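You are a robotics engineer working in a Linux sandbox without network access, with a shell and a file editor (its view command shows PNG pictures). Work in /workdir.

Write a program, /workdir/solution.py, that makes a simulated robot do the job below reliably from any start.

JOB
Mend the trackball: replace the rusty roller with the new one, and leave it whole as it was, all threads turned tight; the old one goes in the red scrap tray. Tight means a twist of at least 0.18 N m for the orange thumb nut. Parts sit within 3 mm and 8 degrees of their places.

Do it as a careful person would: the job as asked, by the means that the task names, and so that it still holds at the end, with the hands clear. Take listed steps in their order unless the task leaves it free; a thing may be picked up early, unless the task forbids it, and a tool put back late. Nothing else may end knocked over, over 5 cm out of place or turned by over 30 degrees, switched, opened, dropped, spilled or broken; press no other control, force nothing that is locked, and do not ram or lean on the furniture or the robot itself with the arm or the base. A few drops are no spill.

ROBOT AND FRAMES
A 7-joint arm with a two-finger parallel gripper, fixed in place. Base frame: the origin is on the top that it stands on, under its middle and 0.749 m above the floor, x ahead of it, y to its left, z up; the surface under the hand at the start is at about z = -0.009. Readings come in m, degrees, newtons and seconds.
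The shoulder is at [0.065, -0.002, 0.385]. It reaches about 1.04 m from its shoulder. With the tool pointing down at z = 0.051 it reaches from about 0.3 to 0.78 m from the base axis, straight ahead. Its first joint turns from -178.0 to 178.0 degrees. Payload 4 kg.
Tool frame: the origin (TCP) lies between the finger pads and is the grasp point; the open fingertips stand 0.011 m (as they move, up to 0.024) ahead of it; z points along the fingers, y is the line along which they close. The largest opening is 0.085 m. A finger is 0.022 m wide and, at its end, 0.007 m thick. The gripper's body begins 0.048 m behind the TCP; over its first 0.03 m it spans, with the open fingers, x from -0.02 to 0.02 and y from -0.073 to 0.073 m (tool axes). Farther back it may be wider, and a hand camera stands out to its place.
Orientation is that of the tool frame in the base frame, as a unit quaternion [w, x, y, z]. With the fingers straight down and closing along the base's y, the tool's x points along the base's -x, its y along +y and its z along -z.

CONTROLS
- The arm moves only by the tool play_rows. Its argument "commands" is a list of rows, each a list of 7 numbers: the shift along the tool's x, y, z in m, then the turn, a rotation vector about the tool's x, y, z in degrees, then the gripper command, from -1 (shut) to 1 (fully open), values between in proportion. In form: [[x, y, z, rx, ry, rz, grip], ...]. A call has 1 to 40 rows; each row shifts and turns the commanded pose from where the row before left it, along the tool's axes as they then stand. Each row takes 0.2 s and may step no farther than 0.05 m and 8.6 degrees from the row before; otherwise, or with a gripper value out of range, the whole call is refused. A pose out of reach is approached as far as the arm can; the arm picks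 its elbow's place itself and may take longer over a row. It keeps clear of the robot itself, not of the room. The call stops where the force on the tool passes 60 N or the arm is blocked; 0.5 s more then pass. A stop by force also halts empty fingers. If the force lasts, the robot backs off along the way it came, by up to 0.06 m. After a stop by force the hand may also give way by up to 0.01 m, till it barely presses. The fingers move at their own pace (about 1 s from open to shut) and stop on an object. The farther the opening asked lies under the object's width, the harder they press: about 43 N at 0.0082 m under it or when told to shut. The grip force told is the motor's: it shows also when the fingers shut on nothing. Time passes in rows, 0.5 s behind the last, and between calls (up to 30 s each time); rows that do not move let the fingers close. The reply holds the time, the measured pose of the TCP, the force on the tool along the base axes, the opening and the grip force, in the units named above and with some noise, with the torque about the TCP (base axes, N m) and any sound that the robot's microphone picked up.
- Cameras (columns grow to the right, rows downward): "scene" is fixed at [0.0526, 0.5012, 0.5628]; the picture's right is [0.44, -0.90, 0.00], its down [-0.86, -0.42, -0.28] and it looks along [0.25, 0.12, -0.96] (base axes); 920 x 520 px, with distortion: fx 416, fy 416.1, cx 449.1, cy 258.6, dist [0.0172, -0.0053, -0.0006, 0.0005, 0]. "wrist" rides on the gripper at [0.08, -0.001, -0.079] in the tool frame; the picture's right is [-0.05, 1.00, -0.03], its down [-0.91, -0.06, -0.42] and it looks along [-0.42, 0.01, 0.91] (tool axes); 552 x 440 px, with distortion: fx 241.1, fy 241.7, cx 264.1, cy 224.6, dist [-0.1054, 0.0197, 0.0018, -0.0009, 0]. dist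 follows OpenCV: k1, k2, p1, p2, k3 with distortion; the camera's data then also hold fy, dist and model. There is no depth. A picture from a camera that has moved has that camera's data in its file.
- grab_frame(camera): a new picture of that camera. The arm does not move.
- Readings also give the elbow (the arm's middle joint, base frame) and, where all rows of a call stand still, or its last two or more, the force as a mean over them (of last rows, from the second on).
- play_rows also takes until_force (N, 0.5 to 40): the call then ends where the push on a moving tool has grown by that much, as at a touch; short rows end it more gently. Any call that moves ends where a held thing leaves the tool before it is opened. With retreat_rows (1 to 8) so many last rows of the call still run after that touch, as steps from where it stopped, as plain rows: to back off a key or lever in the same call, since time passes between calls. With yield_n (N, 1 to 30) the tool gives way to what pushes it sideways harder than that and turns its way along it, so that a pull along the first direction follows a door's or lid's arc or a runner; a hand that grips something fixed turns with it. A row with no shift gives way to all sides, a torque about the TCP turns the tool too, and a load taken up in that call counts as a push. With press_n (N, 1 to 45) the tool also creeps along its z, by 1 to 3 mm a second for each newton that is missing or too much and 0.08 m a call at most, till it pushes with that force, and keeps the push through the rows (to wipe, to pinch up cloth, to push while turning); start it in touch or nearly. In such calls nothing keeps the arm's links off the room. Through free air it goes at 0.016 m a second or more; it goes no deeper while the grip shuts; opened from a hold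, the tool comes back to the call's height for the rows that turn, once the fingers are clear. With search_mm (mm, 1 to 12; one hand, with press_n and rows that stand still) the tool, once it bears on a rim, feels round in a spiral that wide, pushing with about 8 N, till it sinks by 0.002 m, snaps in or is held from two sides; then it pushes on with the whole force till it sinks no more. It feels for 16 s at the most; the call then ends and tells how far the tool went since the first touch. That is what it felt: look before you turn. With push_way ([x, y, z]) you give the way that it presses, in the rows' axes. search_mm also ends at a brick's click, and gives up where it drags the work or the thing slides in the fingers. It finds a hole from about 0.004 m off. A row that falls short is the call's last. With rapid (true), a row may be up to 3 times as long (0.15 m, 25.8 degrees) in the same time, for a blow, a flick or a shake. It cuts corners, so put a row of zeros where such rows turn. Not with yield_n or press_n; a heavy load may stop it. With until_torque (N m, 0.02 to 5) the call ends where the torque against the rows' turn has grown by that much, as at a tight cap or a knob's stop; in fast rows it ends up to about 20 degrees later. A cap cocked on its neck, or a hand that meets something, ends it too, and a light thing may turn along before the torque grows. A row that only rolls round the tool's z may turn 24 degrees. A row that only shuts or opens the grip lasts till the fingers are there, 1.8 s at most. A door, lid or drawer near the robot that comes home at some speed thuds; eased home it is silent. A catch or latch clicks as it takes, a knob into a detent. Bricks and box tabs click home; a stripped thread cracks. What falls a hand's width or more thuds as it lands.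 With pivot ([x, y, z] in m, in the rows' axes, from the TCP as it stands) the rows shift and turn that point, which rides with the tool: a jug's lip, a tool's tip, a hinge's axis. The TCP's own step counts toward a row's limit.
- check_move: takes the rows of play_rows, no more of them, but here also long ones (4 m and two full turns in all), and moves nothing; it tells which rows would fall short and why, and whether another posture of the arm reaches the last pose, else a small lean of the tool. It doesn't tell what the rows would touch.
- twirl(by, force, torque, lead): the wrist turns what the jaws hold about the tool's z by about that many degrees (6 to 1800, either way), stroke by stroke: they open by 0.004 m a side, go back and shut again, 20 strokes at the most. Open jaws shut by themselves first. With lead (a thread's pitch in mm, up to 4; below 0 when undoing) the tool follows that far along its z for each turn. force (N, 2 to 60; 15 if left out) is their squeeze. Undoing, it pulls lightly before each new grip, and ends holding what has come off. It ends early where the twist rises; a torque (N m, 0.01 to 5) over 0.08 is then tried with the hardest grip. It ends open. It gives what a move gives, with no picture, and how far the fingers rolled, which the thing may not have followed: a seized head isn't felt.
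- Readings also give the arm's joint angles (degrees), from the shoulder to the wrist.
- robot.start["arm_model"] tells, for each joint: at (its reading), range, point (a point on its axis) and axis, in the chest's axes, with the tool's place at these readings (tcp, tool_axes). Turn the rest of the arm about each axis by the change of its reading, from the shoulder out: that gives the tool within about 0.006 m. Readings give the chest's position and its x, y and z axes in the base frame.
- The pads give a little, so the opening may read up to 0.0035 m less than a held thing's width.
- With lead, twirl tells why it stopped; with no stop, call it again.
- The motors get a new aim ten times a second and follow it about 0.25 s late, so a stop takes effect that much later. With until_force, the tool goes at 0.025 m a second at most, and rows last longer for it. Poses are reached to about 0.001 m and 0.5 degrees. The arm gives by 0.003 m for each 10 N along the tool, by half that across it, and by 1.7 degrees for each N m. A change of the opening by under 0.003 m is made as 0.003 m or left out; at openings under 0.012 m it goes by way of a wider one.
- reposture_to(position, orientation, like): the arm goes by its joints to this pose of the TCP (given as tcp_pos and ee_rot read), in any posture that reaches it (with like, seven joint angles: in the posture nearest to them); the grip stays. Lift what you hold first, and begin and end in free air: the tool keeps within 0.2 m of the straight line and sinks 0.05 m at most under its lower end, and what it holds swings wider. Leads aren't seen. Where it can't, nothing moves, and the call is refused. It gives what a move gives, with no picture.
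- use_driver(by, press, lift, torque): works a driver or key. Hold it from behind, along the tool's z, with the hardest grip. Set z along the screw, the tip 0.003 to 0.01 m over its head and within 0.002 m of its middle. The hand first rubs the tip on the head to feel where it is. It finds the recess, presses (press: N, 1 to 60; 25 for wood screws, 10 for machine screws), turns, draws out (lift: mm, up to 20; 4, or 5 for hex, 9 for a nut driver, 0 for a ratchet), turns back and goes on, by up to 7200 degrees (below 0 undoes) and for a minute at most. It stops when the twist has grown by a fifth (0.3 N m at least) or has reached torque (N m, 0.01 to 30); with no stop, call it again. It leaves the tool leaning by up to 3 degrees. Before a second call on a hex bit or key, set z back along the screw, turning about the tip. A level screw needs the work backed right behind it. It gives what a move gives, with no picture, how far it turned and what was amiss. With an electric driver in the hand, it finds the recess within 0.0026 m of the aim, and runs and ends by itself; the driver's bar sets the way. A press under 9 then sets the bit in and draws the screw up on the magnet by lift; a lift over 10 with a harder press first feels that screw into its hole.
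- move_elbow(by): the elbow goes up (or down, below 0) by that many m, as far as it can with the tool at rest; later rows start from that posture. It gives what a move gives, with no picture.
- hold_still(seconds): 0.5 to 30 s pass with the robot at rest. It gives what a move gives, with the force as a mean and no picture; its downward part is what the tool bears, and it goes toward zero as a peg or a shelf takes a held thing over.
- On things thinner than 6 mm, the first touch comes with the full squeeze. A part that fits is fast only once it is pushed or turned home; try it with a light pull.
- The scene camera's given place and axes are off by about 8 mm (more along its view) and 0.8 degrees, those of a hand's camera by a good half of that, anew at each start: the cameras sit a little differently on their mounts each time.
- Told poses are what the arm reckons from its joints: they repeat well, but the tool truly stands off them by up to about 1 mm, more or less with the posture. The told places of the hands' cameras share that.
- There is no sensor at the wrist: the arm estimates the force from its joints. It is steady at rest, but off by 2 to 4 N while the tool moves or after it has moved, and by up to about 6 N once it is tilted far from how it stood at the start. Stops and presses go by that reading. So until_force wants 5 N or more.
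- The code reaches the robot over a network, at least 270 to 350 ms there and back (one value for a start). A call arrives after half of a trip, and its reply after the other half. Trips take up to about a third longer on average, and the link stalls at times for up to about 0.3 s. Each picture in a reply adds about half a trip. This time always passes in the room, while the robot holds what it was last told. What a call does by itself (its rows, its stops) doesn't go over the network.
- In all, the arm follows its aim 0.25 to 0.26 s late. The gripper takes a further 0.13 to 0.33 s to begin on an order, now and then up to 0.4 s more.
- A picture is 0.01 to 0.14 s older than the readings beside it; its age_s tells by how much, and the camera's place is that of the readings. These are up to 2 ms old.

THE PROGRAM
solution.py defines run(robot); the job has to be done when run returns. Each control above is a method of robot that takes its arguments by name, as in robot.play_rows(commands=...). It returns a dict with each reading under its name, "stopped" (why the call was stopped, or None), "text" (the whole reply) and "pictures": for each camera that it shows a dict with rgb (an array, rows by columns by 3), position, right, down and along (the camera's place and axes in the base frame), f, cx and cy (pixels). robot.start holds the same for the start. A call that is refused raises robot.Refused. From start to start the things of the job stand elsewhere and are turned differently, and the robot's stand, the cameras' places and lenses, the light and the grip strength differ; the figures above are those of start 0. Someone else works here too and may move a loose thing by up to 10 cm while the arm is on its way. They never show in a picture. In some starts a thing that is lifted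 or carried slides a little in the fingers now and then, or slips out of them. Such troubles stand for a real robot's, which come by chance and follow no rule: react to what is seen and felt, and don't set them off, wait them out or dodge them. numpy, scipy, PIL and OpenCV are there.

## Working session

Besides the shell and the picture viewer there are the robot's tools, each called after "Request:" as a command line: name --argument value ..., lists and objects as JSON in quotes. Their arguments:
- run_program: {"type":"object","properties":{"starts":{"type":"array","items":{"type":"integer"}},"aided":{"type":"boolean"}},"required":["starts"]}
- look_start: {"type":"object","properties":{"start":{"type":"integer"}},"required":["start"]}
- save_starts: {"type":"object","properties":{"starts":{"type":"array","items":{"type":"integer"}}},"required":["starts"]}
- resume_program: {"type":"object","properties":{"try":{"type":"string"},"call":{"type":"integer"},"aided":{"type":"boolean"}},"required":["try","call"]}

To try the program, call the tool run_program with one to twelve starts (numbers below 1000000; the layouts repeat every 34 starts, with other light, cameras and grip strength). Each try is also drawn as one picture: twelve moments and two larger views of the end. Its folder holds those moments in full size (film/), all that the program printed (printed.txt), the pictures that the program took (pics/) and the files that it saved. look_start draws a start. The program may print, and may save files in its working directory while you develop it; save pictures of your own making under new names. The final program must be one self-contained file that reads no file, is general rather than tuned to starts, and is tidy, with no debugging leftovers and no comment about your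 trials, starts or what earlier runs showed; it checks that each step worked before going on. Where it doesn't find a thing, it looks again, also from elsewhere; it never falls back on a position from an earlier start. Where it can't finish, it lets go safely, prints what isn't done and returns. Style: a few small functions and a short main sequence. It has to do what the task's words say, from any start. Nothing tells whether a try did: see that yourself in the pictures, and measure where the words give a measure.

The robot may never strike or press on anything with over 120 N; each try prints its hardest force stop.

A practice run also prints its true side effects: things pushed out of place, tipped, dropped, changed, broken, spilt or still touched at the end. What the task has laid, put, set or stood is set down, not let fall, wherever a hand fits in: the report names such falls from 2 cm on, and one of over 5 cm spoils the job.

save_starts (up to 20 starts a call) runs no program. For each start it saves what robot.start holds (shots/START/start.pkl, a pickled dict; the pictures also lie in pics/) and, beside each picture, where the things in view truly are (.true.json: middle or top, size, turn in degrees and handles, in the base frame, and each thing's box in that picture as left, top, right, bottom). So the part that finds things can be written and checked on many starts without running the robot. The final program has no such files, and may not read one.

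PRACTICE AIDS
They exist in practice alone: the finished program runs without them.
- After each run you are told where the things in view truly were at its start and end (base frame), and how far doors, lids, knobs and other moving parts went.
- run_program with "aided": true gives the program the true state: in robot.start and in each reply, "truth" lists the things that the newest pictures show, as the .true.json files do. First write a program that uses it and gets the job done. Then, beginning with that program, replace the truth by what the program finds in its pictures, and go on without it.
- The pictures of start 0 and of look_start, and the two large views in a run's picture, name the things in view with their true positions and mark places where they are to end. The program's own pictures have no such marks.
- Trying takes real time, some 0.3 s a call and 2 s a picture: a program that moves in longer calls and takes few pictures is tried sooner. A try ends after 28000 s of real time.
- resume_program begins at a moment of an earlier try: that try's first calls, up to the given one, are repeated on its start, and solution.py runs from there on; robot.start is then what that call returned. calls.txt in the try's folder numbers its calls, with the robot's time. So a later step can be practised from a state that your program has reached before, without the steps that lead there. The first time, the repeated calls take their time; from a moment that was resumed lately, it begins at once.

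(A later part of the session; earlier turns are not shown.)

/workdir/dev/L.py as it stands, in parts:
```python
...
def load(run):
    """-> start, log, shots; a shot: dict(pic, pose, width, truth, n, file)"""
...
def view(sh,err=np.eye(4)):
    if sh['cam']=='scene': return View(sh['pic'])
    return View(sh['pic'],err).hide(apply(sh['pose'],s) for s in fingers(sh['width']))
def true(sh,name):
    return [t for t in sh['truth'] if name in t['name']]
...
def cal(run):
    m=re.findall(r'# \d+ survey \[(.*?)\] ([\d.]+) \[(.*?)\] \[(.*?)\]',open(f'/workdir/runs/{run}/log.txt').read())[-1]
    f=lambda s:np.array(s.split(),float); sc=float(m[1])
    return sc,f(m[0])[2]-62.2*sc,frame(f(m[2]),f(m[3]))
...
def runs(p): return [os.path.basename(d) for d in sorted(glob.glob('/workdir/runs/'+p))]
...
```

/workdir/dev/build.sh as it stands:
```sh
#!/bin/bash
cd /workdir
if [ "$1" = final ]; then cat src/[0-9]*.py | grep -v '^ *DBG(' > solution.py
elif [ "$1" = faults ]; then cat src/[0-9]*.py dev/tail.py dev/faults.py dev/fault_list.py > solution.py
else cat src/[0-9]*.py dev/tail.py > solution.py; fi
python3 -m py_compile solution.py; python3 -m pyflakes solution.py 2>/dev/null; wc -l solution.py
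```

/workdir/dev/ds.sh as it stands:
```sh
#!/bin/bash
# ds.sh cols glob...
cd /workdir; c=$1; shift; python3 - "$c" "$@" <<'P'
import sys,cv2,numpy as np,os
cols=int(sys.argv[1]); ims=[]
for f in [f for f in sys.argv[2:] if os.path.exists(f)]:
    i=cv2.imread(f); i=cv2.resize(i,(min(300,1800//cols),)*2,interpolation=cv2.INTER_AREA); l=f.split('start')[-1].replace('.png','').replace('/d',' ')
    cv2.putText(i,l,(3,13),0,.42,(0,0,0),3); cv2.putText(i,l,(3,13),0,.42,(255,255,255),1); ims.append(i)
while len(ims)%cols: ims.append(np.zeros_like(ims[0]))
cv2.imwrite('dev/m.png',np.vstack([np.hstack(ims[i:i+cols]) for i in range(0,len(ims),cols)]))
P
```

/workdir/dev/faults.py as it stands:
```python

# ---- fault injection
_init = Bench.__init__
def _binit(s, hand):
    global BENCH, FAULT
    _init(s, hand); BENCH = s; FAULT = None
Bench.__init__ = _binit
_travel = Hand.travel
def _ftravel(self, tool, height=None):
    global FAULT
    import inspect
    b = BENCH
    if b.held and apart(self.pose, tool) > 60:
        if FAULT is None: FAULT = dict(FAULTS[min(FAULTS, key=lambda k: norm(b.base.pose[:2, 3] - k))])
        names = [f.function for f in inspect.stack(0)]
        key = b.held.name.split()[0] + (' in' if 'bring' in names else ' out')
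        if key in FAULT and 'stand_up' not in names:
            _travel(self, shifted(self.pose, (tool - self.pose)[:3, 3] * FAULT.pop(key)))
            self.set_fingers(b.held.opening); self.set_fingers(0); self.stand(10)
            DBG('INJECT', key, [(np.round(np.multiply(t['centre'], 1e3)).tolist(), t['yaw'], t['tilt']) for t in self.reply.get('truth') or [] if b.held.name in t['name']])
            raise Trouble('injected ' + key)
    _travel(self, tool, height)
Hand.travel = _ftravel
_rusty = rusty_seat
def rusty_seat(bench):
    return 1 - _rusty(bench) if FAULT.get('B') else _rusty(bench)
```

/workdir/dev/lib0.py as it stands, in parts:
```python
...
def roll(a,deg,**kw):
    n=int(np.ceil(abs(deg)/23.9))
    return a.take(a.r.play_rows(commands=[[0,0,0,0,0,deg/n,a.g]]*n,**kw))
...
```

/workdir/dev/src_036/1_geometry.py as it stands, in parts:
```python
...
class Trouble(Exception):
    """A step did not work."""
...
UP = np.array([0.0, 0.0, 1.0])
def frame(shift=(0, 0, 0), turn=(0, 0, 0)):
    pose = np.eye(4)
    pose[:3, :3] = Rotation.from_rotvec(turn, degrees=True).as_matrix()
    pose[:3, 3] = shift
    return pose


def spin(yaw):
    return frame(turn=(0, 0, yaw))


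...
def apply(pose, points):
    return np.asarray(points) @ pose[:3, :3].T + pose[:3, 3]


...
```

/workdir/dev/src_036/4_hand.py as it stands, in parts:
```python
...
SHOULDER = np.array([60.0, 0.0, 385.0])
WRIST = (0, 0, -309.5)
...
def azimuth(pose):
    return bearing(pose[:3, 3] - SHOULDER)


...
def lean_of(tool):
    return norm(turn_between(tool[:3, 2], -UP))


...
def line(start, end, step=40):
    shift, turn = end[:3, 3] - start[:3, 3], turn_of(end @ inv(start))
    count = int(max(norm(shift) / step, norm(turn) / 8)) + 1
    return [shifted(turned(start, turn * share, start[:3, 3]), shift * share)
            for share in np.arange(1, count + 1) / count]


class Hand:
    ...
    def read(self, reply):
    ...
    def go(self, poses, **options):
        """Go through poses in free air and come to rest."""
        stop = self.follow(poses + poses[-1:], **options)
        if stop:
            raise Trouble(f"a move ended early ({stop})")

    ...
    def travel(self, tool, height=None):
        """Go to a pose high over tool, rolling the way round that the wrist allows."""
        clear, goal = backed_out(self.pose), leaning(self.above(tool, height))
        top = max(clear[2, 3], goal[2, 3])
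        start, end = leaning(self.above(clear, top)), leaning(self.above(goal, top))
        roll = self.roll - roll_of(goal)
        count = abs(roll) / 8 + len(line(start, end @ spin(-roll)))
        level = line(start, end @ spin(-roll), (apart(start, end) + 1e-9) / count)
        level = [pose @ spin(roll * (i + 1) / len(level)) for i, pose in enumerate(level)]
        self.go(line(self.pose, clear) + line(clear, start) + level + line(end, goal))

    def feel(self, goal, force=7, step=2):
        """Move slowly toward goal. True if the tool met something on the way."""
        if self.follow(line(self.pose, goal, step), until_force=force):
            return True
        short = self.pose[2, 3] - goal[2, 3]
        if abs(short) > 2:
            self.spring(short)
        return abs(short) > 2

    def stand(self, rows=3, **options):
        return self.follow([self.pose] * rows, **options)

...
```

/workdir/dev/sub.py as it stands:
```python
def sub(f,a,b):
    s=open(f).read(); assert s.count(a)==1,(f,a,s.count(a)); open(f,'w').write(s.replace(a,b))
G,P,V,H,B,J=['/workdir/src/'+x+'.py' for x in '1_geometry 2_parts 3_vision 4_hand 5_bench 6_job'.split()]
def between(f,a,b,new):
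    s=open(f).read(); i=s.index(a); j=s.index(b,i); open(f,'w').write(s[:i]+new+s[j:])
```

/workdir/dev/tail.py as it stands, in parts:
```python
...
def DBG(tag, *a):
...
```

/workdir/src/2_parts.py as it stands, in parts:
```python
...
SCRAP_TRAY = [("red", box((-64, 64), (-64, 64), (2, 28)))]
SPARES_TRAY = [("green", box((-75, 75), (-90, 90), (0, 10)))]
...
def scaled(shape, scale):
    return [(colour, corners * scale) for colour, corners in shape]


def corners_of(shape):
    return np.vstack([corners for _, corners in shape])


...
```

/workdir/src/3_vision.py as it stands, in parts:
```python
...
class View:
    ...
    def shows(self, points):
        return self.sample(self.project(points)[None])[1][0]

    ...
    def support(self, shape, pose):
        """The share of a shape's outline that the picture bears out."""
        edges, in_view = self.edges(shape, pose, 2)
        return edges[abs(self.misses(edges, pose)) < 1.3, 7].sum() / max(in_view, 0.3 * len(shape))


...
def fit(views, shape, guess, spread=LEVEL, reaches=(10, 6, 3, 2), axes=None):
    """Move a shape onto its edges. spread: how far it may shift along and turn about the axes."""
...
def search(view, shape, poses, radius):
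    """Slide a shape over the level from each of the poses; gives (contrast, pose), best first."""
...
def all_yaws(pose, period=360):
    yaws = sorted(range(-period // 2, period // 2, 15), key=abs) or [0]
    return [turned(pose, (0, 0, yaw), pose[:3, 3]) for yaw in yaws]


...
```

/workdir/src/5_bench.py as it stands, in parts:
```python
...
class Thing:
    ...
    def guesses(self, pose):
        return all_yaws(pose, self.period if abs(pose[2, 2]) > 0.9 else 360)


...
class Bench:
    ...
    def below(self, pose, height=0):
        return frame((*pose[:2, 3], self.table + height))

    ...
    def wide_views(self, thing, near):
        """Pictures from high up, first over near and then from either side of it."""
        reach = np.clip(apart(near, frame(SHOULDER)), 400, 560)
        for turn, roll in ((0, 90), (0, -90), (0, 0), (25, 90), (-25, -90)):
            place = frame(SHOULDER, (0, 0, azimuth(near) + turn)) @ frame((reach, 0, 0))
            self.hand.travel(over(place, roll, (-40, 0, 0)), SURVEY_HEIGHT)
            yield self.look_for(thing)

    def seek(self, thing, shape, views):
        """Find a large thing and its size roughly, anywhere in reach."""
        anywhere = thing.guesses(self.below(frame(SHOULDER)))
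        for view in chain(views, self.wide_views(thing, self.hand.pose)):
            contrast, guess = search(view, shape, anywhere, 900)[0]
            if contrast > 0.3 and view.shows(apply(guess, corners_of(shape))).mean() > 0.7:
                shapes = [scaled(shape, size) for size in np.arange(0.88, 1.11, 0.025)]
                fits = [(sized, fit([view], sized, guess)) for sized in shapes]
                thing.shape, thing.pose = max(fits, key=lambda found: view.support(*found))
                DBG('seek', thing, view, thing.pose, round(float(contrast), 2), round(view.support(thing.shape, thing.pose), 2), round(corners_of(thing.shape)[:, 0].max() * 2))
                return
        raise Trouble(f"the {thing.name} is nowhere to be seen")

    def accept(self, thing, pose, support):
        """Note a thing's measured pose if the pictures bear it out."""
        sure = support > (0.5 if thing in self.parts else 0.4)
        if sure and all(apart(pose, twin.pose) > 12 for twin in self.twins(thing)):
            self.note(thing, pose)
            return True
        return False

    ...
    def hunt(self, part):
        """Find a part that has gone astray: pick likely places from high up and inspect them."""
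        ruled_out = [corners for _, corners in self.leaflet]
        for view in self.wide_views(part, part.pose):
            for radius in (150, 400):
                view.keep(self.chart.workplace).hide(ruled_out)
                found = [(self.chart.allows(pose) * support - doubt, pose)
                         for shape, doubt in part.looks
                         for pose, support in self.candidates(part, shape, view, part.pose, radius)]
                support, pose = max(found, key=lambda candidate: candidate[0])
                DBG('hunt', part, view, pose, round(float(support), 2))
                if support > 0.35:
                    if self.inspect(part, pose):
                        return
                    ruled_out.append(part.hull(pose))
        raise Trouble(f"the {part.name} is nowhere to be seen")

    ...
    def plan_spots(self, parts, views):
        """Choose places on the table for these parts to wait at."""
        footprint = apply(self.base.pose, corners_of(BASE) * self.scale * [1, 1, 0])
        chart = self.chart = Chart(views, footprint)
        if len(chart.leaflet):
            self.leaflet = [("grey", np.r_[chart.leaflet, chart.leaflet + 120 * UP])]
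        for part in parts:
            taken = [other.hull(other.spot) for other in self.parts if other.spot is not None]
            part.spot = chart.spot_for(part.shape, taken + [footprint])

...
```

```bash
cd /workdir && cat dev/L.py; cd runs/037_start2041 && ../../dev/ds.sh 4 $PWD/d018_seek_scraptray.png $PWD/d187_spot_scraptray.png $PWD/d189_spot_scraptray.png $PWD/d243_spot_scraptray.png; cd /workdir; grep -h "seek scrap\|seek spares" runs/03*/log.txt | grep -v STEP | awk '{print $4,$5,$6,$7,$8}' | paste - - 
```

```text
import os; os.environ['OMP_NUM_THREADS']='1'
import pickle,json,time,glob,sys
exec(''.join(open(f).read() for f in sorted(glob.glob('/workdir/src/[0-9]*.py'))))
np.set_printoptions(precision=2,suppress=True,linewidth=170)
def load(run):
    """-> start, log, shots; a shot: dict(pic, pose, width, truth, n, file)"""
    d=glob.glob(f'/workdir/runs/{run}')[0]
    start,log=pickle.load(open(d+'/log.pkl','rb'))
    files=sorted([f for f in glob.glob(d+'/pics/*.png')],key=lambda f:int(os.path.basename(f).split('_')[0]))
    files=files[-sum(n=='grab_frame' for n,_,_ in log):]
    shots=[];last=start
    for i,(n,kw,o) in enumerate(log,1):
        if 'tcp_pos' in o: last=o
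        if n=='grab_frame':
            f=files[len(shots)]; p=dict(o['pictures'][kw['camera']]); p['rgb']=cv2.imread(f)[:,:,::-1]
            P=frame(np.multiply(last['tcp_pos'],1e3)); P[:3,:3]=Rotation.from_quat(np.roll(last['ee_rot'],-1)).as_matrix()
            shots.append(dict(pic=p,pose=P,width=last['gripper_width']*1e3,truth=o.get('truth'),n=i,file=f,cam=kw['camera']))
    return start,log,shots
def view(sh,err=np.eye(4)):
    if sh['cam']=='scene': return View(sh['pic'])
    return View(sh['pic'],err).hide(apply(sh['pose'],s) for s in fingers(sh['width']))
def true(sh,name):
    return [t for t in sh['truth'] if name in t['name']]
def draw(v,items,zoom=3,half=70,centre=None):
    im=np.clip(v.rgb[:,:,::-1],0,255).astype(np.uint8).copy(); im[v.clear==0]=im[v.clear==0]*.8+[45,15,0]
    if centre is None: centre=v.project(apply(items[0][1],np.vstack([c for _,c in items[0][0]]).mean(0)))
    o=centre-half
    im=cv2.warpAffine(im,np.array([[zoom,0,-o[0]*zoom],[0,zoom,-o[1]*zoom]],float),(int(2*half*zoom),)*2,flags=cv2.INTER_CUBIC)
    for shape,pose in items:
        for c,k in shape:
            for p in v.outline(apply(pose,k))[1]: cv2.circle(im,tuple(int(x) for x in np.round((p-o)*zoom)),1,(255,255,0),-1)
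        for e in v.edges(shape,pose,2)[0]: cv2.circle(im,tuple(int(x) for x in np.round((e[3:5]-o)*zoom)),1,(255,0,255),-1)
    return im
def sheet(ims,cols,out='/workdir/dev/m.png',labels=None):
    ims=[i.copy() for i in ims]
    for i,l in zip(ims,labels or []): cv2.putText(i,str(l),(3,13),0,.45,(0,0,0),3); cv2.putText(i,str(l),(3,13),0,.45,(255,255,255),1)
    while len(ims)%cols: ims.append(np.zeros_like(ims[0]))
    cv2.imwrite(out,np.vstack([np.hstack(ims[i:i+cols]) for i in range(0,len(ims),cols)]))
import re
def cal(run):
    m=re.findall(r'# \d+ survey \[(.*?)\] ([\d.]+) \[(.*?)\] \[(.*?)\]',open(f'/workdir/runs/{run}/log.txt').read())[-1]
    f=lambda s:np.array(s.split(),float); sc=float(m[1])
    return sc,f(m[0])[2]-62.2*sc,frame(f(m[2]),f(m[3]))
def marks(run,pat):
    return [int(m) for m in re.findall(r'# (\d+) '+pat,open(f'/workdir/runs/{run}/log.txt').read())]
def runs(p): return [os.path.basename(d) for d in sorted(glob.glob('/workdir/runs/'+p))]
class FH:
    def travel(s,*a): pass
def bench_at(run,n):
    st,log,shots=load(run); sc,tz,err=cal(run); T={}
    for _,_,o in log[:n]:
        for t in o.get('truth') or []:
            if 'centre' in t: T.setdefault(t['name'],[]); 
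        for k in T:
            l=[t for t in o.get('truth') or [] if t['name']==k]
            if l and (len(l)>=len(T[k]) or k not in('orange thumb nut',)): T[k]=l
    b=Bench(FH()); b.scale,b.table=sc,tz
    P=lambda t:frame((*np.multiply(t['centre'][:2],1e3),tz),(0,0,t['yaw']))
    b.base.pose=P(T['trackball base'][0]); b.scrap_tray.pose=P(T['red scrap tray'][0]); b.spares_tray.pose=P(T['spares tray'][0])
    b.add_part(THE_COVER).pose=P(T['trackball cover'][0]); b.add_part(THE_BALL).pose=frame(np.multiply(T['red ball'][0]['centre'],1e3))
    for t in T['orange thumb nut']: b.add_part(THUMB_NUT).pose=P(t)
    for seat in [IDLER_SEAT,ROLLER_SEATS[1]]: b.add_part(A_ROLLER,seat)
    hi=[s for s in shots if s['cam']=='wrist' and s['pose'][2,3]>250][:2]
    b.plan_spots([],[view(s,err) for s in hi])
    return b,shots,err
scrap tray 0.86 0.93 132	spares tray 0.77 0.77 151
scrap tray 0.84 0.92 129	spares tray 0.86 0.97 147
scrap tray 0.53 0.88 122	spares tray 0.86 0.95 158
scrap tray 0.82 0.92 129	spares tray 0.76 0.97 140
scrap tray 0.81 0.89 129	spares tray 0.55 0.99 143
scrap tray 0.89 0.97 129	spares tray 0.88 0.92 147
scrap tray 0.76 0.95 122	spares tray 0.83 0.99 143
scrap tray 0.92 0.91 132	spares tray 0.77 0.76 155
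scrap tray 0.72 0.95 122	spares tray 0.9 0.93 155
scrap tray 0.43 0.19 116	spares tray 0.84 0.97 147
scrap tray 0.81 0.85 132	spares tray 0.87 0.83 147
scrap tray 0.86 0.93 132	spares tray 0.77 0.78 151
scrap tray 0.82 0.98 125	spares tray 0.76 0.97 140
scrap tray 0.89 0.97 129	spares tray 0.88 0.93 147
scrap tray 0.77 0.96 122	spares tray 0.83 0.98 143
scrap tray 0.92 0.91 132	spares tray 0.77 0.74 155
scrap tray 0.43 0.2 113	spares tray 0.84 0.98 147
scrap tray 0.92 0.9 129	spares tray 0.84 0.96 143
scrap tray 0.8 0.99 116	spares tray 0.91 0.93 151
scrap tray 0.89 0.77 129	spares tray 0.84 1.0 143
scrap tray 0.85 0.92 132	spares tray 0.77 0.79 151
scrap tray 0.82 0.98 125	spares tray 0.76 0.96 140
scrap tray 0.89 0.98 129	spares tray 0.88 0.94 147
scrap tray 0.92 0.91 132	spares tray 0.77 0.74 155
```

View /workdir/dev/m.png

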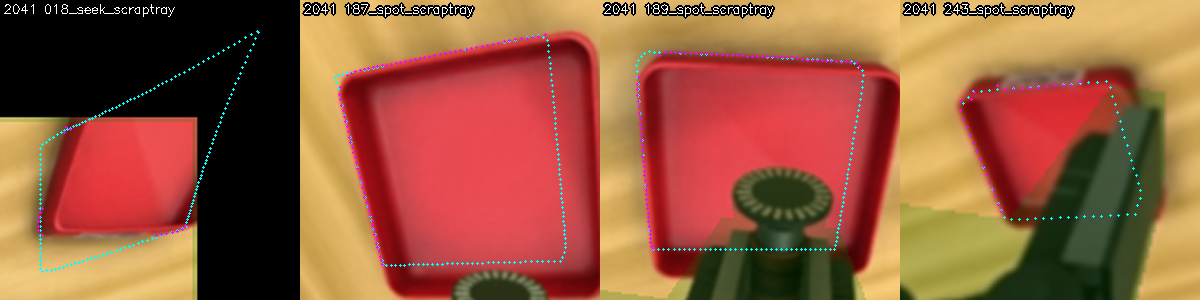

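```bash
cd /workdir && grep -h "seek trackball" runs/02[6-9]*/log.txt runs/03*/log.txt | grep -v STEP | awk '{print $2":"$5"/"$6}' | tr '\n' ' '; echo; grep -H "seek scrap\|seek spares" runs/02*/log.txt | grep -v STEP | awk '$8<0.75{print $1,$5,$6,$7,$8,$9}' | head -20
```

```text
1:0.55/0.94 3:0.58/0.87 1:0.52/0.86 3:0.56/0.87 1:0.63/0.89 3:0.6/0.87 1:0.68/0.89 3:0.64/0.89 1:0.56/0.91 3:0.6/0.87 1:0.58/0.89 3:0.57/0.82 1:0.48/0.89 3:0.47/0.79 1:0.44/0.89 3:0.46/0.89 1:0.56/0.91 3:0.6/0.9 1:0.44/0.89 3:0.46/0.91 1:0.5/0.88 3:0.43/0.82 1:0.52/0.86 3:0.57/0.85 1:0.44/0.89 3:0.45/0.91 1:0.54/0.88 3:0.53/0.88 1:0.38/0.91 3:0.46/0.89 1:0.46/0.91 3:0.49/0.81 1:0.52/0.87 3:0.56/0.88 1:0.55/0.91 3:0.52/0.89 1:0.56/0.9 3:0.32/0.6 1:0.54/0.88 3:0.56/0.88 1:0.57/0.9 3:0.53/0.83 1:0.5/0.97 3:0.52/0.91 1:0.55/0.91 3:0.54/0.88 1:0.5/0.89 3:0.48/0.83 1:0.58/0.86 3:0.57/0.88 1:0.58/0.9 3:0.56/0.77 1:0.55/0.95 3:0.54/0.89 1:0.61/0.91 3:0.53/0.93 1:0.55/0.83 3:0.6/0.89 1:0.55/0.87 3:0.6/0.89 1:0.42/0.91 3:0.44/0.81 1:0.38/0.87 3:0.42/0.82 1:0.51/0.89 3:0.45/0.77 1:0.52/0.91 3:0.54/0.88 1:0.62/0.9 3:0.66/0.88 1:0.63/0.9 3:0.65/0.85 1:0.47/0.9 3:0.46/0.82 1:0.59/0.99 3:0.58/0.89 1:0.61/0.91 3:0.52/0.91 1:0.42/0.91 3:0.44/0.85 1:0.51/0.87 3:0.45/0.79 1:0.52/0.91 3:0.54/0.88 1:0.62/0.9 3:0.66/0.86 1:0.47/0.91 3:0.46/0.84 1:0.63/0.89 3:0.58/0.9 1:0.52/0.9 3:0.55/0.86 1:0.44/0.81 3:0.52/0.78 1:0.61/0.91 3:0.53/0.88 1:0.42/0.91 3:0.44/0.83 1:0.51/0.89 3:0.45/0.78 1:0.62/0.9 3:0.66/0.86 
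runs/020_start135/log.txt: spares tray 0.76 0.71 155
runs/024_start1/log.txt: scrap tray 0.48 0.41 132
runs/026_start1034/log.txt: spares tray 0.63 0.66 136
runs/028_start1037/log.txt: spares tray 0.63 0.63 166
runs/029_start1046/log.txt: spares tray 0.72 0.54 166
```

```bash
cd /workdir && diff -r src dev/src_036 | head -5; nproc; cat > dev/t_seek.py <<'E'
exec(open('/workdir/dev/L.py').read())
from multiprocessing import Pool
def one(run):
    try:
        st,log,shots=load(run); sc,tz,err=cal(run)
    except Exception as e: return []
    hi=[s for s in shots if s['cam']=='wrist' and s['pose'][2,3]>250][:2]
    out=[]
    for name,shape in (('scrap tray',SCRAP_TRAY),('spares tray',SPARES_TRAY)):
        T=[t for _,_,o in log for t in (o.get('truth') or []) if name in t['name'] and 'centre' in t]
        for k,s in enumerate(hi):
            v=view(s,err)
            anywhere=all_yaws(frame((60,0,tz)),90 if 'scrap' in name else 180)
            c,g=search(v,shape,anywhere,900)[0]
            sh=v.shows(apply(g,corners_of(shape))).mean()
            fits=[(z,fit([v],z,g)) for z in [scaled(shape,x) for x in np.arange(.88,1.11,.025)]]
            z,p=max(fits,key=lambda f:v.support(*f))
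            out.append((run,name,k,round(float(c),2),sh,round(v.support(z,p),2),v.shows(apply(p,corners_of(z))).mean(),round(corners_of(z)[:,0].max()*2),
               (round(min(T[0]['size'][:2])*1e3),round(norm(p[:2,3]-np.multiply(T[0]['centre'][:2],1e3)))) if T else None))
    return out
with Pool(4) as P:
    R=sum(P.map(one,runs('02[6-9]*')+runs('03[67]*')),[])
pickle.dump(R,open('/workdir/dev/seek.pkl','wb'))
for r in R:
    if r[3]>.3 and (r[5]<.75 or r[6]<.7 or (r[8] and r[8][1]>6)): print(*r)
E
time python3 dev/t_seek.py 2>&1 | tail -70
```

```text
diff -r src/2_parts.py dev/src_036/2_parts.py
18c18
< GLEAM = [("pale", rod(2.4, (-19, 19)) + 3 * UP)]
---
> GLEAM = [("pale", rod(2.4, (-19, 19)) - 0.1 * UP)]
2
026_start1034 scrap tray 1 0.75 0.75 0.88 0.625 132 (134, 2)
026_start1034 spares tray 0 0.63 0.75 0.66 0.75 136 (148, 22)
027_start7 scrap tray 0 0.89 0.625 0.8 0.625 125 (136, 2)
027_start7 spares tray 1 0.61 0.75 0.53 0.75 143 (147, 21)
028_start1037 spares tray 0 0.63 0.75 0.57 0.625 143 (141, 20)
028_start1038 spares tray 1 0.65 0.625 0.5 0.75 132 (147, 23)
028_start1040 spares tray 1 0.75 0.875 0.78 0.5 147 (149, 3)
029_start1043 scrap tray 0 0.68 0.625 0.95 0.5 119 (121, 2)
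029_start1045 spares tray 1 0.74 0.5 0.98 0.5 140 (146, 3)
029_start1046 spares tray 0 0.72 0.75 0.54 0.625 166 (151, 26)
029_start1047 scrap tray 0 0.51 0.625 0.87 0.5 119 (125, 3)
029_start1048 scrap tray 0 0.59 0.5 0.93 0.375 122 (120, 4)
029_start1051 scrap tray 0 0.62 0.625 0.79 0.375 132 (141, 6)
029_start1052 scrap tray 0 0.54 0.5 0.89 0.5 129 (131, 1)
036_start2041 scrap tray 0 0.43 0.625 0.29 0.625 113 (135, 41)
036_start2061 scrap tray 1 0.59 0.5 0.93 0.5 122 (125, 2)
037_start2041 scrap tray 0 0.43 0.75 0.32 0.5 122 (135, 23)
037_start2044 scrap tray 1 0.77 0.875 0.98 0.625 119 (123, 2)
037_start2052 spares tray 1 0.64 0.75 0.93 0.625 140 (141, 3)
037_start2073 spares tray 0 0.77 1.0 0.74 1.0 155 (157, 2)
real	0m49.856s
user	1m34.503s
sys	0m1.822s
```

```bash
cd /workdir && cat > dev/t_elb.py <<'E'
exec(open('/workdir/dev/L.py').read())
def swivel(o):
    P=frame(np.multiply(o['tcp_pos'],1e3)); P[:3,:3]=Rotation.from_quat(np.roll(o['ee_rot'],-1)).as_matrix()
    j1=np.radians(o['joint angles'][0])
    w=apply(P,WRIST); e=np.multiply(o['elbow'],1e3); s=SHOULDER
    a=(w-s)/norm(w-s); d=e-s-a*((e-s)@a); u=UP-a*a[2]; u/=norm(u)
    return np.degrees(np.arctan2(d@np.cross(a,u),d@u)),e,P
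for run in sum([runs(p) for p in sys.argv[1:]],[]):
    try: st,log=pickle.load(open(f'/workdir/runs/{run}/log.pkl','rb'))
    except Exception: continue
    S=[(i+1,swivel(o)[0]) for i,(n,k,o) in enumerate(log) if 'elbow' in o]
    print(run,'start %.0f'%swivel(st)[0],'az %.0f'%azimuth(swivel(st)[2]),' '.join('%.0f'%s for _,s in S[::len(S)//22+1]),'| min %.0f max %.0f'%(min(s for _,s in S),max(s for _,s in S)))
    for i,(n,k,o) in enumerate(log):
        if o.get('stopped') and 'outside' in o['stopped']:
            s,e,P=swivel(o); print('     ',i+1,o['stopped'][18:75],'sw %.0f'%s,e.round(),P[:3,3].round(),'az %.0f lean %.0f'%(azimuth(P),lean_of(P)))
E
python3 dev/t_elb.py '035*' '036*' '037*'
```

```text
035_start2049 start 4 az 97 2 -3 -7 31 31 -6 13 34 36 30 5 -12 11 3 14 16 10 -6 10 -9 4 5 | min -28 max 36
035_start2050 start -20 az -21 -20 21 1 -20 -0 -3 11 -0 -0 -1 10 -5 23 32 40 73 61 17 17 17 18 51 | min -42 max 74
035_start2051 start 5 az 73 -1 -39 -10 22 8 -8 12 16 13 11 63 56 34 33 68 57 37 76 69 42 50 75 | min -50 max 79
035_start2052 start 12 az 35 13 22 -47 17 4 16 13 6 13 39 15 64 38 69 40 36 61 76 75 67 71 72 | min -47 max 76
035_start2053 start 4 az 49 5 -26 -3 23 -7 3 -4 3 7 14 7 18 20 25 26 60 44 40 63 45 45 75 | min -45 max 76
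035_start2054 start -2 az -45 11 -7 16 -16 0 12 17 5 16 9 -3 17 19 50 10 20 20 64 64 29 30 44 | min -16 max 66
035_start2061 start 6 az 42 2 -24 -24 8 1 -37 -53 -2 -9 -4 -4 11 5 -11 -17 6 -10 56 42 60 19 61 | min -53 max 63
035_start2073 start 4 az 54 2 16 -33 -6 -8 7 10 -41 33 23 22 54 9 16 59 59 60 61 29 35 37 60 | min -54 max 74
036_start2040 start 7 az 87 8 -49 16 12 16 4 -4 -4 2 -1 1 11 52 60 62 66 68 22 28 35 42 42 | min -52 max 77
036_start2041 start 6 az 47 2 -31 4 -40 -36 -3 9 16 18 20 6 0 7 7 13 0 10 19 -6 -39 -38 -44 | min -54 max 22
036_start2048 start 16 az 31 8 -7 -31 -15 3 26 26 8 1 9 3 5 16 7 -2 8 -13 0 -33 -43 -8 | min -45 max 28
036_start2049 start 4 az 97 2 -18 -4 -10 24 16 20 25 24 6 1 53 59 30 31 30 65 52 54 25 21 22 | min -29 max 72
036_start2052 start 12 az 35 13 -23 -47 21 1 -45 41 41 14 13 8 11 9 14 3 18 16 2 18 33 -3 3 | min -48 max 47
036_start2054 start -2 az -45 11 48 -6 35 5 -7 41 41 12 13 19 12 6 20 25 20 21 20 -3 -1 -18 | min -50 max 49
036_start2061 start 6 az 42 2 -26 5 33 14 9 8 3 3 2 8 10 -12 -9 -1 -12 19 -16 60 26 21 65 | min -44 max 65
036_start2073 start 4 az 54 2 13 -1 22 -4 1 -2 4 -0 1 3 31 -2 19 22 59 36 23 33 70 36 50 | min -51 max 73
037_start2041 start 6 az 47 2 -52 19 -1 -36 5 1 3 0 1 16 3 1 40 69 47 49 -34 9 3 -15 16 | min -55 max 83
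      384  the arm was blocked (hand on something outside); the com sw 13 [ 43. 397. 524.] [162. 395. 155.] az 76 lean 64
      387 the arm was blocked (hand on something outside); the comm sw -9 [ 18. 418. 410.] [171. 402.  80.] az 75 lean 67
037_start2042 start -2 az -62 -4 31 50 -13 40 26 47 44 7 21 15 23 28 27 16 21 -11 3 1 -1 -3 | min -27 max 61
037_start2044 start -27 az -4 -9 -18 -4 13 15 11 8 -1 -5 -57 2 5 -10 -10 9 24 70 39 39 45 43 74 | min -57 max 77
037_start2047 start 10 az 36 10 -40 -38 17 8 36 9 14 -4 -4 15 50 23 68 40 37 60 42 46 51 45 75 | min -47 max 77
037_start2049 start 4 az 97 2 9 -20 29 -5 29 26 26 14 11 12 22 18 -5 19 -9 -14 -29 -14 30 85 | min -40 max 86
      371  the arm was blocked (forearm on something outside); the  sw 85 [ 412. -111.  587.] [329. 189. 328.] az 35 lean 0
      378  the arm was blocked (upper arm on something outside); th sw 67 [ 425. -116.  560.] [350. 170. 144.] az 30 lean 0
037_start2052 start 12 az 35 13 -39 42 4 22 22 35 -18 14 6 1 -15 24 26 68 54 56 47 42 47 72 75 | min -48 max 77
037_start2054 start -2 az -45 11 29 39 6 6 17 0 4 -13 -29 -24 -14 -20 -16 16 -14 13 32 5 12 26 55 | min -42 max 67
037_start2073 start 4 az 54 2 -31 -27 -34 -2 -4 -40 21 -1 -7 -0 5 -6 -1 11 11 -16 -32 -33 -12 -3 -2 | min -53 max 27
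```

```bash
cd /workdir && grep -n "^3[3-7][0-9] " runs/037_start2049/log.txt | grep -v "camera" | cut -c1-190 | tail -22; cat > solution.py <<'E'
def run(robot):
    print(robot.start["elbow"], robot.start["joint angles"], robot.start["tcp_pos"], robot.start["t"])
    for by in (0.3, 0.3):
        try:
            r = robot.move_elbow(by=by)
            print(r["text"][:150], r["elbow"], r["joint angles"], r["tcp_pos"], r["t"], r["stopped"])
        except robot.Refused as e:
            print("refused", e)
E
python3 - <<'E'
import sys; sys.argv=['x']
exec(open('/workdir/dev/t_elb.py').read())
st,log=pickle.load(open('/workdir/runs/037_start2041/log.pkl','rb'))
print([(i+1,round(swivel(o)[0]),round(o['tcp_pos'][2]*1e3)) for i,(n,k,o) in enumerate(log[:30]) if 'elbow' in o])
E
```

```text
497:339 t1459 play<travel<_ftravel<inspect 37  [132.1, 326.7, 141.6] F [-2.3, -2.7, -1.0] T -0.06 w60.0 j [33, 60, -73, 125, 72, 61, 6]
499:341 t1466 play<travel<_ftravel<inspect 25  [102.4, 331.1, 141.7] F [1.4, -0.6, 1.4] T 0.0 w60.0 j [50, 41, -46, 126, 55, 36, -132]
504:343 t1490 play<travel<_ftravel<inspect 31  [43.6, 569.5, 141.9] F [-2.2, -0.5, 0.8] T -0.05 w60.0 j [62, 73, -72, 77, 69, 77, 35]
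506:345 t1497 play<travel<_ftravel<inspect 25  [14.5, 567.7, 141.5] F [-0.3, -1.7, -0.6] T -0.1 w60.0 j [70, 62, -50, 78, 50, 63, -109]
512:347 t1518 play<travel<_ftravel<wide_views 40  [316.4, 308.5, 331.0] F [0.4, -3.12, 1.17] T -0.07 w60.0 j [5, 60, -103, 99, 58, 97, 36]
515:349 t1528 play<travel<_ftravel<inspect 17  [113.2, 336.5, 141.2] F [-1.1, -1.2, 0.6] T -0.14 w60.0 j [35, 68, -81, 124, 76, 70, 4]
517:351 t1534 play<travel<_ftravel<inspect 25  [86.1, 341.7, 142.2] F [-0.29, -2.05, 0.36] T -0.08 w60.0 j [45, 50, -60, 124, 64, 47, -140]
522:353 t1556 play<travel<_ftravel<inspect 25  [108.7, 360.0, 140.8] F [-0.6, -2.9, -0.6] T -0.17 w60.0 j [37, 69, -81, 120, 75, 72, 7]
524:355 t1563 play<travel<_ftravel<inspect 25  [79.8, 364.0, 141.2] F [-0.69, -0.88, 1.51] T -0.1 w60.0 j [48, 52, -60, 120, 64, 50, -138]
528:357 t1579 play<travel<_ftravel<wide_views 16  [251.1, 352.7, 329.9] F [0.14, -1.73, -0.54] T -0.07 w60.0 j [16, 36, -73, 99, 36, 73, -131]
531:359 t1591 play<travel<_ftravel<inspect 33  [171.2, 329.5, 141.0] F [-1.2, -0.5, 0.0] T -0.01 w60.0 j [25, 80, -93, 123, 81, 87, 0]
533:361 t1597 play<travel<_ftravel<inspect 25  [143.9, 335.8, 142.4] F [-1.56, -0.17, 1.18] T -0.11 w60.0 j [30, 67, -80, 124, 76, 70, -150]
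538:363 t1621 play<travel<_ftravel<inspect 31  [6.8, 541.9, 141.3] F [-1.0, -3.6, 0.6] T -0.21 w60.0 j [62, 83, -89, 83, 82, 90, 27]
540:365 t1627 play<travel<_ftravel<inspect 25  [-22.8, 538.2, 141.7] F [0.04, 0.18, -0.71] T -0.18 w60.0 j [66, 76, -79, 83, 74, 81, -124]
544:367 t1646 play<travel<_ftravel<wide_views 28  [261.9, 297.0, 330.2] F [0.64, -0.13, 1.01] T -0.02 w60.0 j [8, 63, -110, 106, 58, 100, -66]
548:369 t1659 play<travel<_ftravel<wide_views 20  [162.7, 389.7, 330.3] F [-0.7, -0.6, 0.3] T -0.09 w60.0 j [31, 63, -106, 99, 61, 100, 35]
551:371 t1667 play<travel<_ftravel<inspect 18  [329.4, 189.4, 328.0] F [-2.4, -1.2, 0.5] T -0.07 w60.0 j [-15, 62, -113, 112, 55, 98, 8] the forearm leant on something, up to 65 N hardest pr
554:372 t1670 play<travel<_ftravel<wide_views 11  [317.4, 308.3, 330.2] F [-1.2, -2.15, -0.25] T -0.05 w60.0 j [5, 63, -106, 99, 60, 99, 35] the forearm leant on something, up to 11 N hardes
557:374 t1680 play<travel<_ftravel<inspect 17  [114.1, 336.9, 141.8] F [1.4, -1.7, 1.2] T -0.11 w60.0 j [34, 71, -84, 124, 77, 75, 3] hardest press of base, trunk or arm so far: 65 N stops s
559:376 t1686 play<travel<_ftravel<inspect 25  [85.9, 341.0, 141.9] F [-1.7, -0.4, 1.5] T -0.01 w60.0 j [44, 54, -66, 124, 68, 53, -144] hardest press of base, trunk or arm so far: 65 N stop
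564:378 t1710 play<travel<_ftravel<inspect 33  [350.0, 169.5, 144.3] F [-0.2, -0.5, -0.5] T -0.09 w60.0 j [-16, 66, -80, 125, 75, 69, -3] the upper arm leant on something, up to 65 N hardest
567:379 t1711 play<travel<_ftravel<wide_views 16  [346.5, 174.8, 167.6] F [0.1, -0.2, 0.2] T -0.14 w60.0 j [-16, 64, -83, 124, 71, 70, -1] the upper arm leant on something, up to 37 N hardes
[(2, 2, 330), (4, 1, 155), (6, 2, 156), (8, -13, 154), (10, -32, 155), (12, -32, 155), (13, -33, 155), (14, -33, 99), (15, -32, 80), (16, -33, 155), (17, -30, 330), (19, -30, 330), (20, -10, 144), (22, -10, 144), (23, -9, 100), (24, -9, 102), (25, -9, 88), (26, -9, 88), (27, -52, 88), (28, -52, 88), (29, -44, 88), (30, 6, 88)]
```

Request:
resume_program --try "037_start2041" --call 17

```text
start 2041: the program ran to its end; ended at 43 s after 2 calls; force stops 0; side effects: none; picture: runs/038_start2041/film.png
truly, at the start (base frame, m): trackball base middle [0.331, 0.329, 0.031], turned 129.0 degrees; new roller middle [0.251, 0.146, 0.014], turned 82.0 degrees; red ball middle [0.331, 0.329, 0.047], turned 129.0 degrees; trackball cover middle [0.331, 0.329, 0.062], turned 129.0 degrees; orange thumb nut middle [0.368, 0.284, 0.063], turned 129.0 degrees; orange thumb nut middle [0.295, 0.373, 0.063], turned 129.0 degrees; scrap top [0.382, 0.697, -0.002], turned 54.0 degrees; spares tray middle [0.211, 0.147, 0.005], turned 82.0 degrees
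truly, at the end (base frame, m): trackball base middle [0.331, 0.329, 0.031], turned 129.0 degrees; new roller middle [0.251, 0.146, 0.014], turned 82.0 degrees; red ball middle [0.331, 0.329, 0.048], turned 129.0 degrees; trackball cover middle [0.331, 0.329, 0.062], turned 129.0 degrees; orange thumb nut middle [0.368, 0.284, 0.063], turned 129.0 degrees; orange thumb nut middle [0.295, 0.373, 0.063], turned 129.0 degrees; scrap top [0.382, 0.697, -0.002], turned 54.0 degrees; spares tray middle [0.211, 0.147, 0.005], turned 82.0 degrees; trackball leaflet middle [-0.012, 0.487, 0.127], turned 75.0 degrees
[0.0411, 0.2111, 0.7491] [97.5, 29.4, 62.9, 97.5, -27.6, 70.3, -67.5] [0.2995, 0.3545, 0.3304] 38.6
t: 40.7
tcp_pos: [0.2997, 0.3544, 0.3301]
ee_rot: [0.0, 0.941, -0.338, 0.001]
wrist_force: [-0.3, -0.5, -0.3]
wrist_torque: [0.09, -0.2, -0.05]
grippe [0.093, 0.1581, 0.7733] [80.5, 22.1, 34.5, 97.0, -13.5, 65.1, -81.8] [0.2997, 0.3544, 0.3301] 40.7 None
t: 42.4
tcp_pos: [0.2995, 0.3545, 0.3301]
ee_rot: [0.0, 0.941, -0.338, 0.001]
wrist_force: [0.6, 0.4, -0.5]
wrist_torque: [-0.09, 0.05, -0.1]
gripper_ [0.1231, 0.1339, 0.7789] [67.1, 20.4, 15.5, 96.5, -5.9, 63.9, -89.5] [0.2995, 0.3545, 0.3301] 42.4 None
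```

```bash
cd /workdir && python3 - <<'E'
import json,glob
seen={}
for f in sorted(glob.glob('shots/*/pics/*.true.json')+glob.glob('shots/*/*.true.json')):
    d=json.load(open(f)); d=d if isinstance(d,list) else d.get('things',d)
    for t in d:
        if 'leaflet' in t['name']: seen[int(f.split('/')[1])]=t
for k in sorted(seen): t=seen[k]; print(k,t.get('centre'),t.get('size'),t.get('yaw'),t.get('tilt'))
E
sed -n '/# 37[0-9] STEP/,/^392 /p' runs/037_start2041/log.txt | cut -c1-170 | head -40; ls runs/037_start2041/film
```

```text
0 [-0.131, 0.516, 0.123] [0.42, 0.193, 0.265] 91.0 0
2 [-0.16, -0.557, 0.132] [0.42, 0.193, 0.265] 104.0 0
4 [0.542, -0.038, 0.126] [0.42, 0.193, 0.265] -171.0 0
5 [-0.223, -0.52, 0.127] [0.42, 0.193, 0.265] 92.0 0
6 [-0.195, -0.599, 0.125] [0.42, 0.193, 0.265] 104.0 0
7 [0.464, 0.295, 0.127] [0.42, 0.193, 0.265] -131.0 0
10 [-0.061, -0.545, 0.133] [0.42, 0.193, 0.265] 102.0 0
11 [0.468, 0.016, 0.124] [0.42, 0.193, 0.265] -166.0 0
12 [-0.034, 0.471, 0.125] [0.42, 0.193, 0.265] 80.0 0
15 [-0.19, 0.449, 0.126] [0.42, 0.193, 0.265] 102.0 0
20 [-0.188, 0.428, 0.128] [0.42, 0.193, 0.265] 101.0 0
23 [0.531, 0.148, 0.123] [0.42, 0.193, 0.265] -147.0 0
24 [-0.076, 0.512, 0.126] [0.42, 0.193, 0.265] 78.0 0
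25 [-0.047, 0.459, 0.129] [0.42, 0.193, 0.265] 85.0 0
26 [-0.134, -0.529, 0.126] [0.42, 0.193, 0.265] 90.0 0
27 [0.485, 0.239, 0.128] [0.42, 0.193, 0.265] -145.0 0
33 [0.046, 0.524, 0.128] [0.42, 0.193, 0.265] 58.0 0
  # 371 STEP plug_in sensor 
372 t1168 play<set_fingers<free_hand<attempt 1  [191.8, 369.7, 144.4] F [-0.73, 0.12, -2.15] T 0.06 w30.7 j [30, 56, -64, 115, 64, 56, -55]
373 t1169 play<set_fingers<reach_for<lift_out 1  [191.8, 369.7, 144.3] F [-0.72, 0.14, -2.1] T 0.05 w60.0 j [30, 56, -64, 115, 64, 56, -55]
374 t1174 play<travel<_ftravel<wide_views 22  [231.1, 363.4, 329.6] F [-1.52, 0.61, 0.21] T -0.01 w60.0 j [19, 59, -102, 99, 58, 95, 38]
375 look<look_for<wide_views<hunt<find<reach_for {'camera': 'wrist'}
  # 375 hunt sensor 0.89 at [162.7, 419.1, 5.5] y-25 err [-0.3, 0.1, -0.5] dy-147 tilt90
376 t1188 play<travel<_ftravel<inspect 14  [161.5, 419.2, 143.9] F [0.3, 0.6, -0.9] T 0.03 w60.0 j [35, 72, -80, 107, 75, 76, 15]
377 look<look_for<inspect<hunt<find<reach_for {'camera': 'wrist'}
378 t1195 play<travel<_ftravel<inspect 25  [132.5, 425.0, 144.7] F [0.5, 0.61, -1.43] T -0.03 w60.0 j [44, 56, -60, 108, 60, 56, -129]
379 look<look_for<inspect<hunt<find<reach_for {'camera': 'wrist'}
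  # 379 inspect sensor 0.85 up [-1.   -0.02  0.06] at [162.8, 418.8, 6.6] y-45 err [-0.2, -0.2, 0.6] dy-167 tilt90
  # 379 stand_up 141.0 0.0 [0. 0. 1.] 
  # 379 handiest sensor 43 lean 17 roll -99 
380 t1229 play<travel<_ftravel<take 10  [169.2, 416.9, 143.1] F [0.3, -1.8, -1.4] T 0.01 w30.7 j [27, 60, -63, 107, 50, 48, -134]
381 t1234 play<settle<take<stand_up 4 {'until_force': 15} [176.4, 414.4, 50.8] F [0.5, 0.4, -0.7] T 0.08 w30.7 j [30, 68, -53, 108, 60, 37, -137]
382 t1236 play<feel<take<stand_up<lift_out 10 {'until_force': 12} [169.3, 416.5, 22.1] F [0.8, 0.2, -1.3] T 0.08 w30.7 j [32, 71, -49, 107, 63, 34, -139]
383 t1238 play<set_fingers<take<stand_up 1  [169.4, 416.2, 21.7] F [0.81, 0.71, -2.05] T 0.1 w18.0 j [33, 70, -49, 108, 63, 33, -140]
  # 383 handiest sensor 89 lean 70 roll -120 
384 t1243 play<travel<_ftravel<set_down 21  [161.6, 394.7, 155.3] F [-1.4, -1.9, 1.5] T 0.3 w18.0 j [93, 71, -12, 69, 40, 103, -164] the wrist leant on something, up to 3
  # 384 TROUBLE a move ended early (stopped in row 20: the arm was blocked (hand on something outside); the commanded pose is now the measured one) 
  # 384 STEP plug_in sensor 
  # 384 handiest sensor 72 lean 70 roll -134 
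385 t1246 play<travel<_ftravel<set_down 9  [166.3, 386.6, 143.8] F [-3.1, -1.3, 2.8] T 0.45 w18.0 j [94, 79, 2, 55, 26, 111, -159] the wrist leant on something, up to 8 N
386 look<check_grasp<set_down<park<free_hand<attempt {'camera': 'wrist'}
  # 386 grasp sensor [0. 0. 2.] [-0.  0. -0.] 0.37 0.93 at [174.6, 372.4, 135.1] y-60 err [0.6, -0.6, -0.9] dy-1 tilt4
387 t1251 play<settle<lower<set_down 4 {'until_force': 15} [171.0, 402.1, 80.1] F [0.1, 0.2, -0.7] T -0.23 w18.0 j [96, 86, 11, 47, 18, 108, -155] the wrist leant on some
  # 387 TROUBLE a move ended early (stopped in row 3: the arm was blocked (hand on something outside); the commanded pose is now the measured one) 
  # 387 STEP plug_in sensor 
388 t1252 play<rise<free_hand<attempt 4  [171.4, 401.8, 143.9] F [-1.3, 0.6, 0.2] T -0.02 w18.0 j [97, 79, 12, 52, 19, 110, -154] hardest press of base, trunk or arm so f
  # 388 handiest sensor 72 lean 70 roll -135 
389 t1254 play<travel<_ftravel<set_down 6  [166.3, 388.0, 144.1] F [0.69, -0.29, 0.19] T -0.12 w18.0 j [98, 79, 12, 55, 19, 110, -154] hardest press of base, trunk or arm
390 look<check_grasp<set_down<park<free_hand<attempt {'camera': 'wrist'}
  # 390 grasp sensor [-0.   0.  -0.3] [ 0. -0.  0.] 0.8 0.88 at [174.4, 374.0, 135.5] y-60 err [0.4, -1.0, -0.5] dy-1 tilt4
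391 t1260 play<settle<lower<set_down 4 {'until_force': 15} [167.0, 388.2, 52.1] F [-0.6, -2.1, 0.5] T 0.19 w18.0 j [97, 90, 12, 45, 17, 108, -155] the wrist leant on some
392 t1263 play<feel<lower<set_down<park 23 {'until_force': 7} [168.6, 389.9, 35.6] F [-1.0, -1.0, 0.7] T 0.2 w18.0 j [97, 92, 12, 43, 16, 108, -155] the wrist leant on so
00_0s.png
01_34s.png
02_100s.png
03_161s.png
04_241s.png
05_348s.png
06_549s.png
07_766s.png
08_965s.png
09_1135s.png
10_1402s.png
11_1595s.png
```

View /workdir/runs/038_start2041/film.png

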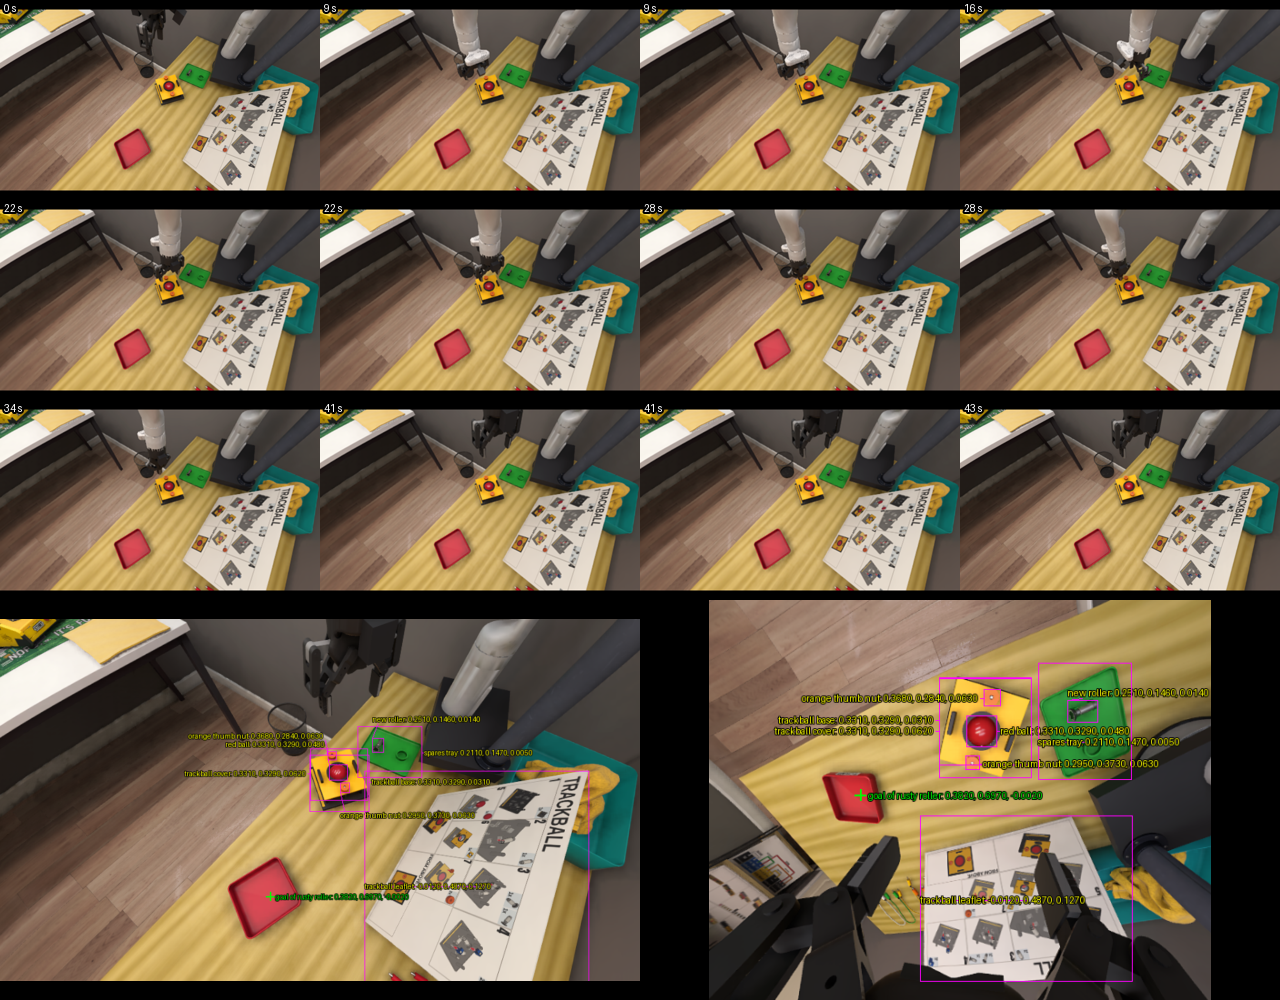

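```bash
cd /workdir && cp -r src dev/src_037 && cat > /tmp/e.py <<'E'
exec(open('dev/sub.py').read())
s=open(B).read()
a=s.index('        anywhere = thing.guesses(self.below(frame(SHOULDER)))'); b=s.index('    def accept(')
s=s[:a]+'''        anywhere, best = thing.guesses(self.below(frame(SHOULDER))), 0
        for view in chain(views, self.wide_views(thing, self.hand.pose)):
            contrast, guess = search(view, shape, anywhere, 900)[0]
            if contrast > 0.3 and view.shows(apply(guess, corners_of(shape))).mean() > 0.7:
                for sized in (scaled(shape, size) for size in np.arange(0.88, 1.11, 0.025)):
                    pose = fit([view], sized, guess)
                    if view.support(sized, pose) > best:
                        thing.shape, thing.pose, best = sized, pose, view.support(sized, pose)
                DBG('seek', thing, view, thing.pose, round(float(contrast), 2), round(best, 2), round(corners_of(thing.shape)[:, 0].max() * 2))
            if best > 0.7:
                break
        if best < 0.45:
            raise Trouble(f"the {thing.name} is nowhere to be seen")

'''+s[b:]
open(B,'w').write(s)
sub(B,'''        if len(chart.leaflet):
            self.leaflet = [("grey", np.r_[chart.leaflet, chart.leaflet + 120 * UP])]
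''','''        if len(chart.leaflet):      # it slopes up and away from the work
            away = chart.leaflet.mean(0) - chart.centre
            self.leaflet = [("grey", np.r_[chart.leaflet, chart.leaflet + 120 * UP]),
                            ("grey", chart.leaflet + 70 * away / norm(away) + 270 * UP)]
''')
sub(B,"ruled_out = [corners for _, corners in self.leaflet]","ruled_out = [corners for _, corners in self.leaflet[:1]]")
sub(H,'''        self.go(line(self.pose, clear) + line(clear, start) + level + line(end, goal))
''','''        self.go(line(self.pose, clear) + line(clear, start) + level + line(end, goal))
        self.raise_elbow()

    def raise_elbow(self):
        """Bring the elbow back up if it has wandered to the side, where a wall may stand."""
        sideways = spin(azimuth(self.pose @ frame(WRIST)))[:3, 1]
        with suppress(self.robot.Refused):
            for _ in range(4):
                if abs((np.multiply(self.reply["elbow"], 1000) - SHOULDER) @ sideways) > 170:
                    self.read(self.robot.move_elbow(by=0.3))
''')
E
python3 /tmp/e.py && cat > dev/fault_list.py <<'E'
FAULTS = {
 (104, 421): {'new in': .4, 'sensor in': .05},   # 9
 (313, 378): {'sensor in': .0},   # 33
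 (331, 329): {'sensor in': .1, 'thumb in': .1},   # 1
 (193, 539): {},  # 12
 (467, 26): {},  # 14
 (81, -465): {'sensor in': .0},  # 2
 (548, 241): {},  # 4
 (255, 552): {},  # 7
}
E
dev/build.sh faults
```

```text
1600 solution.py
```

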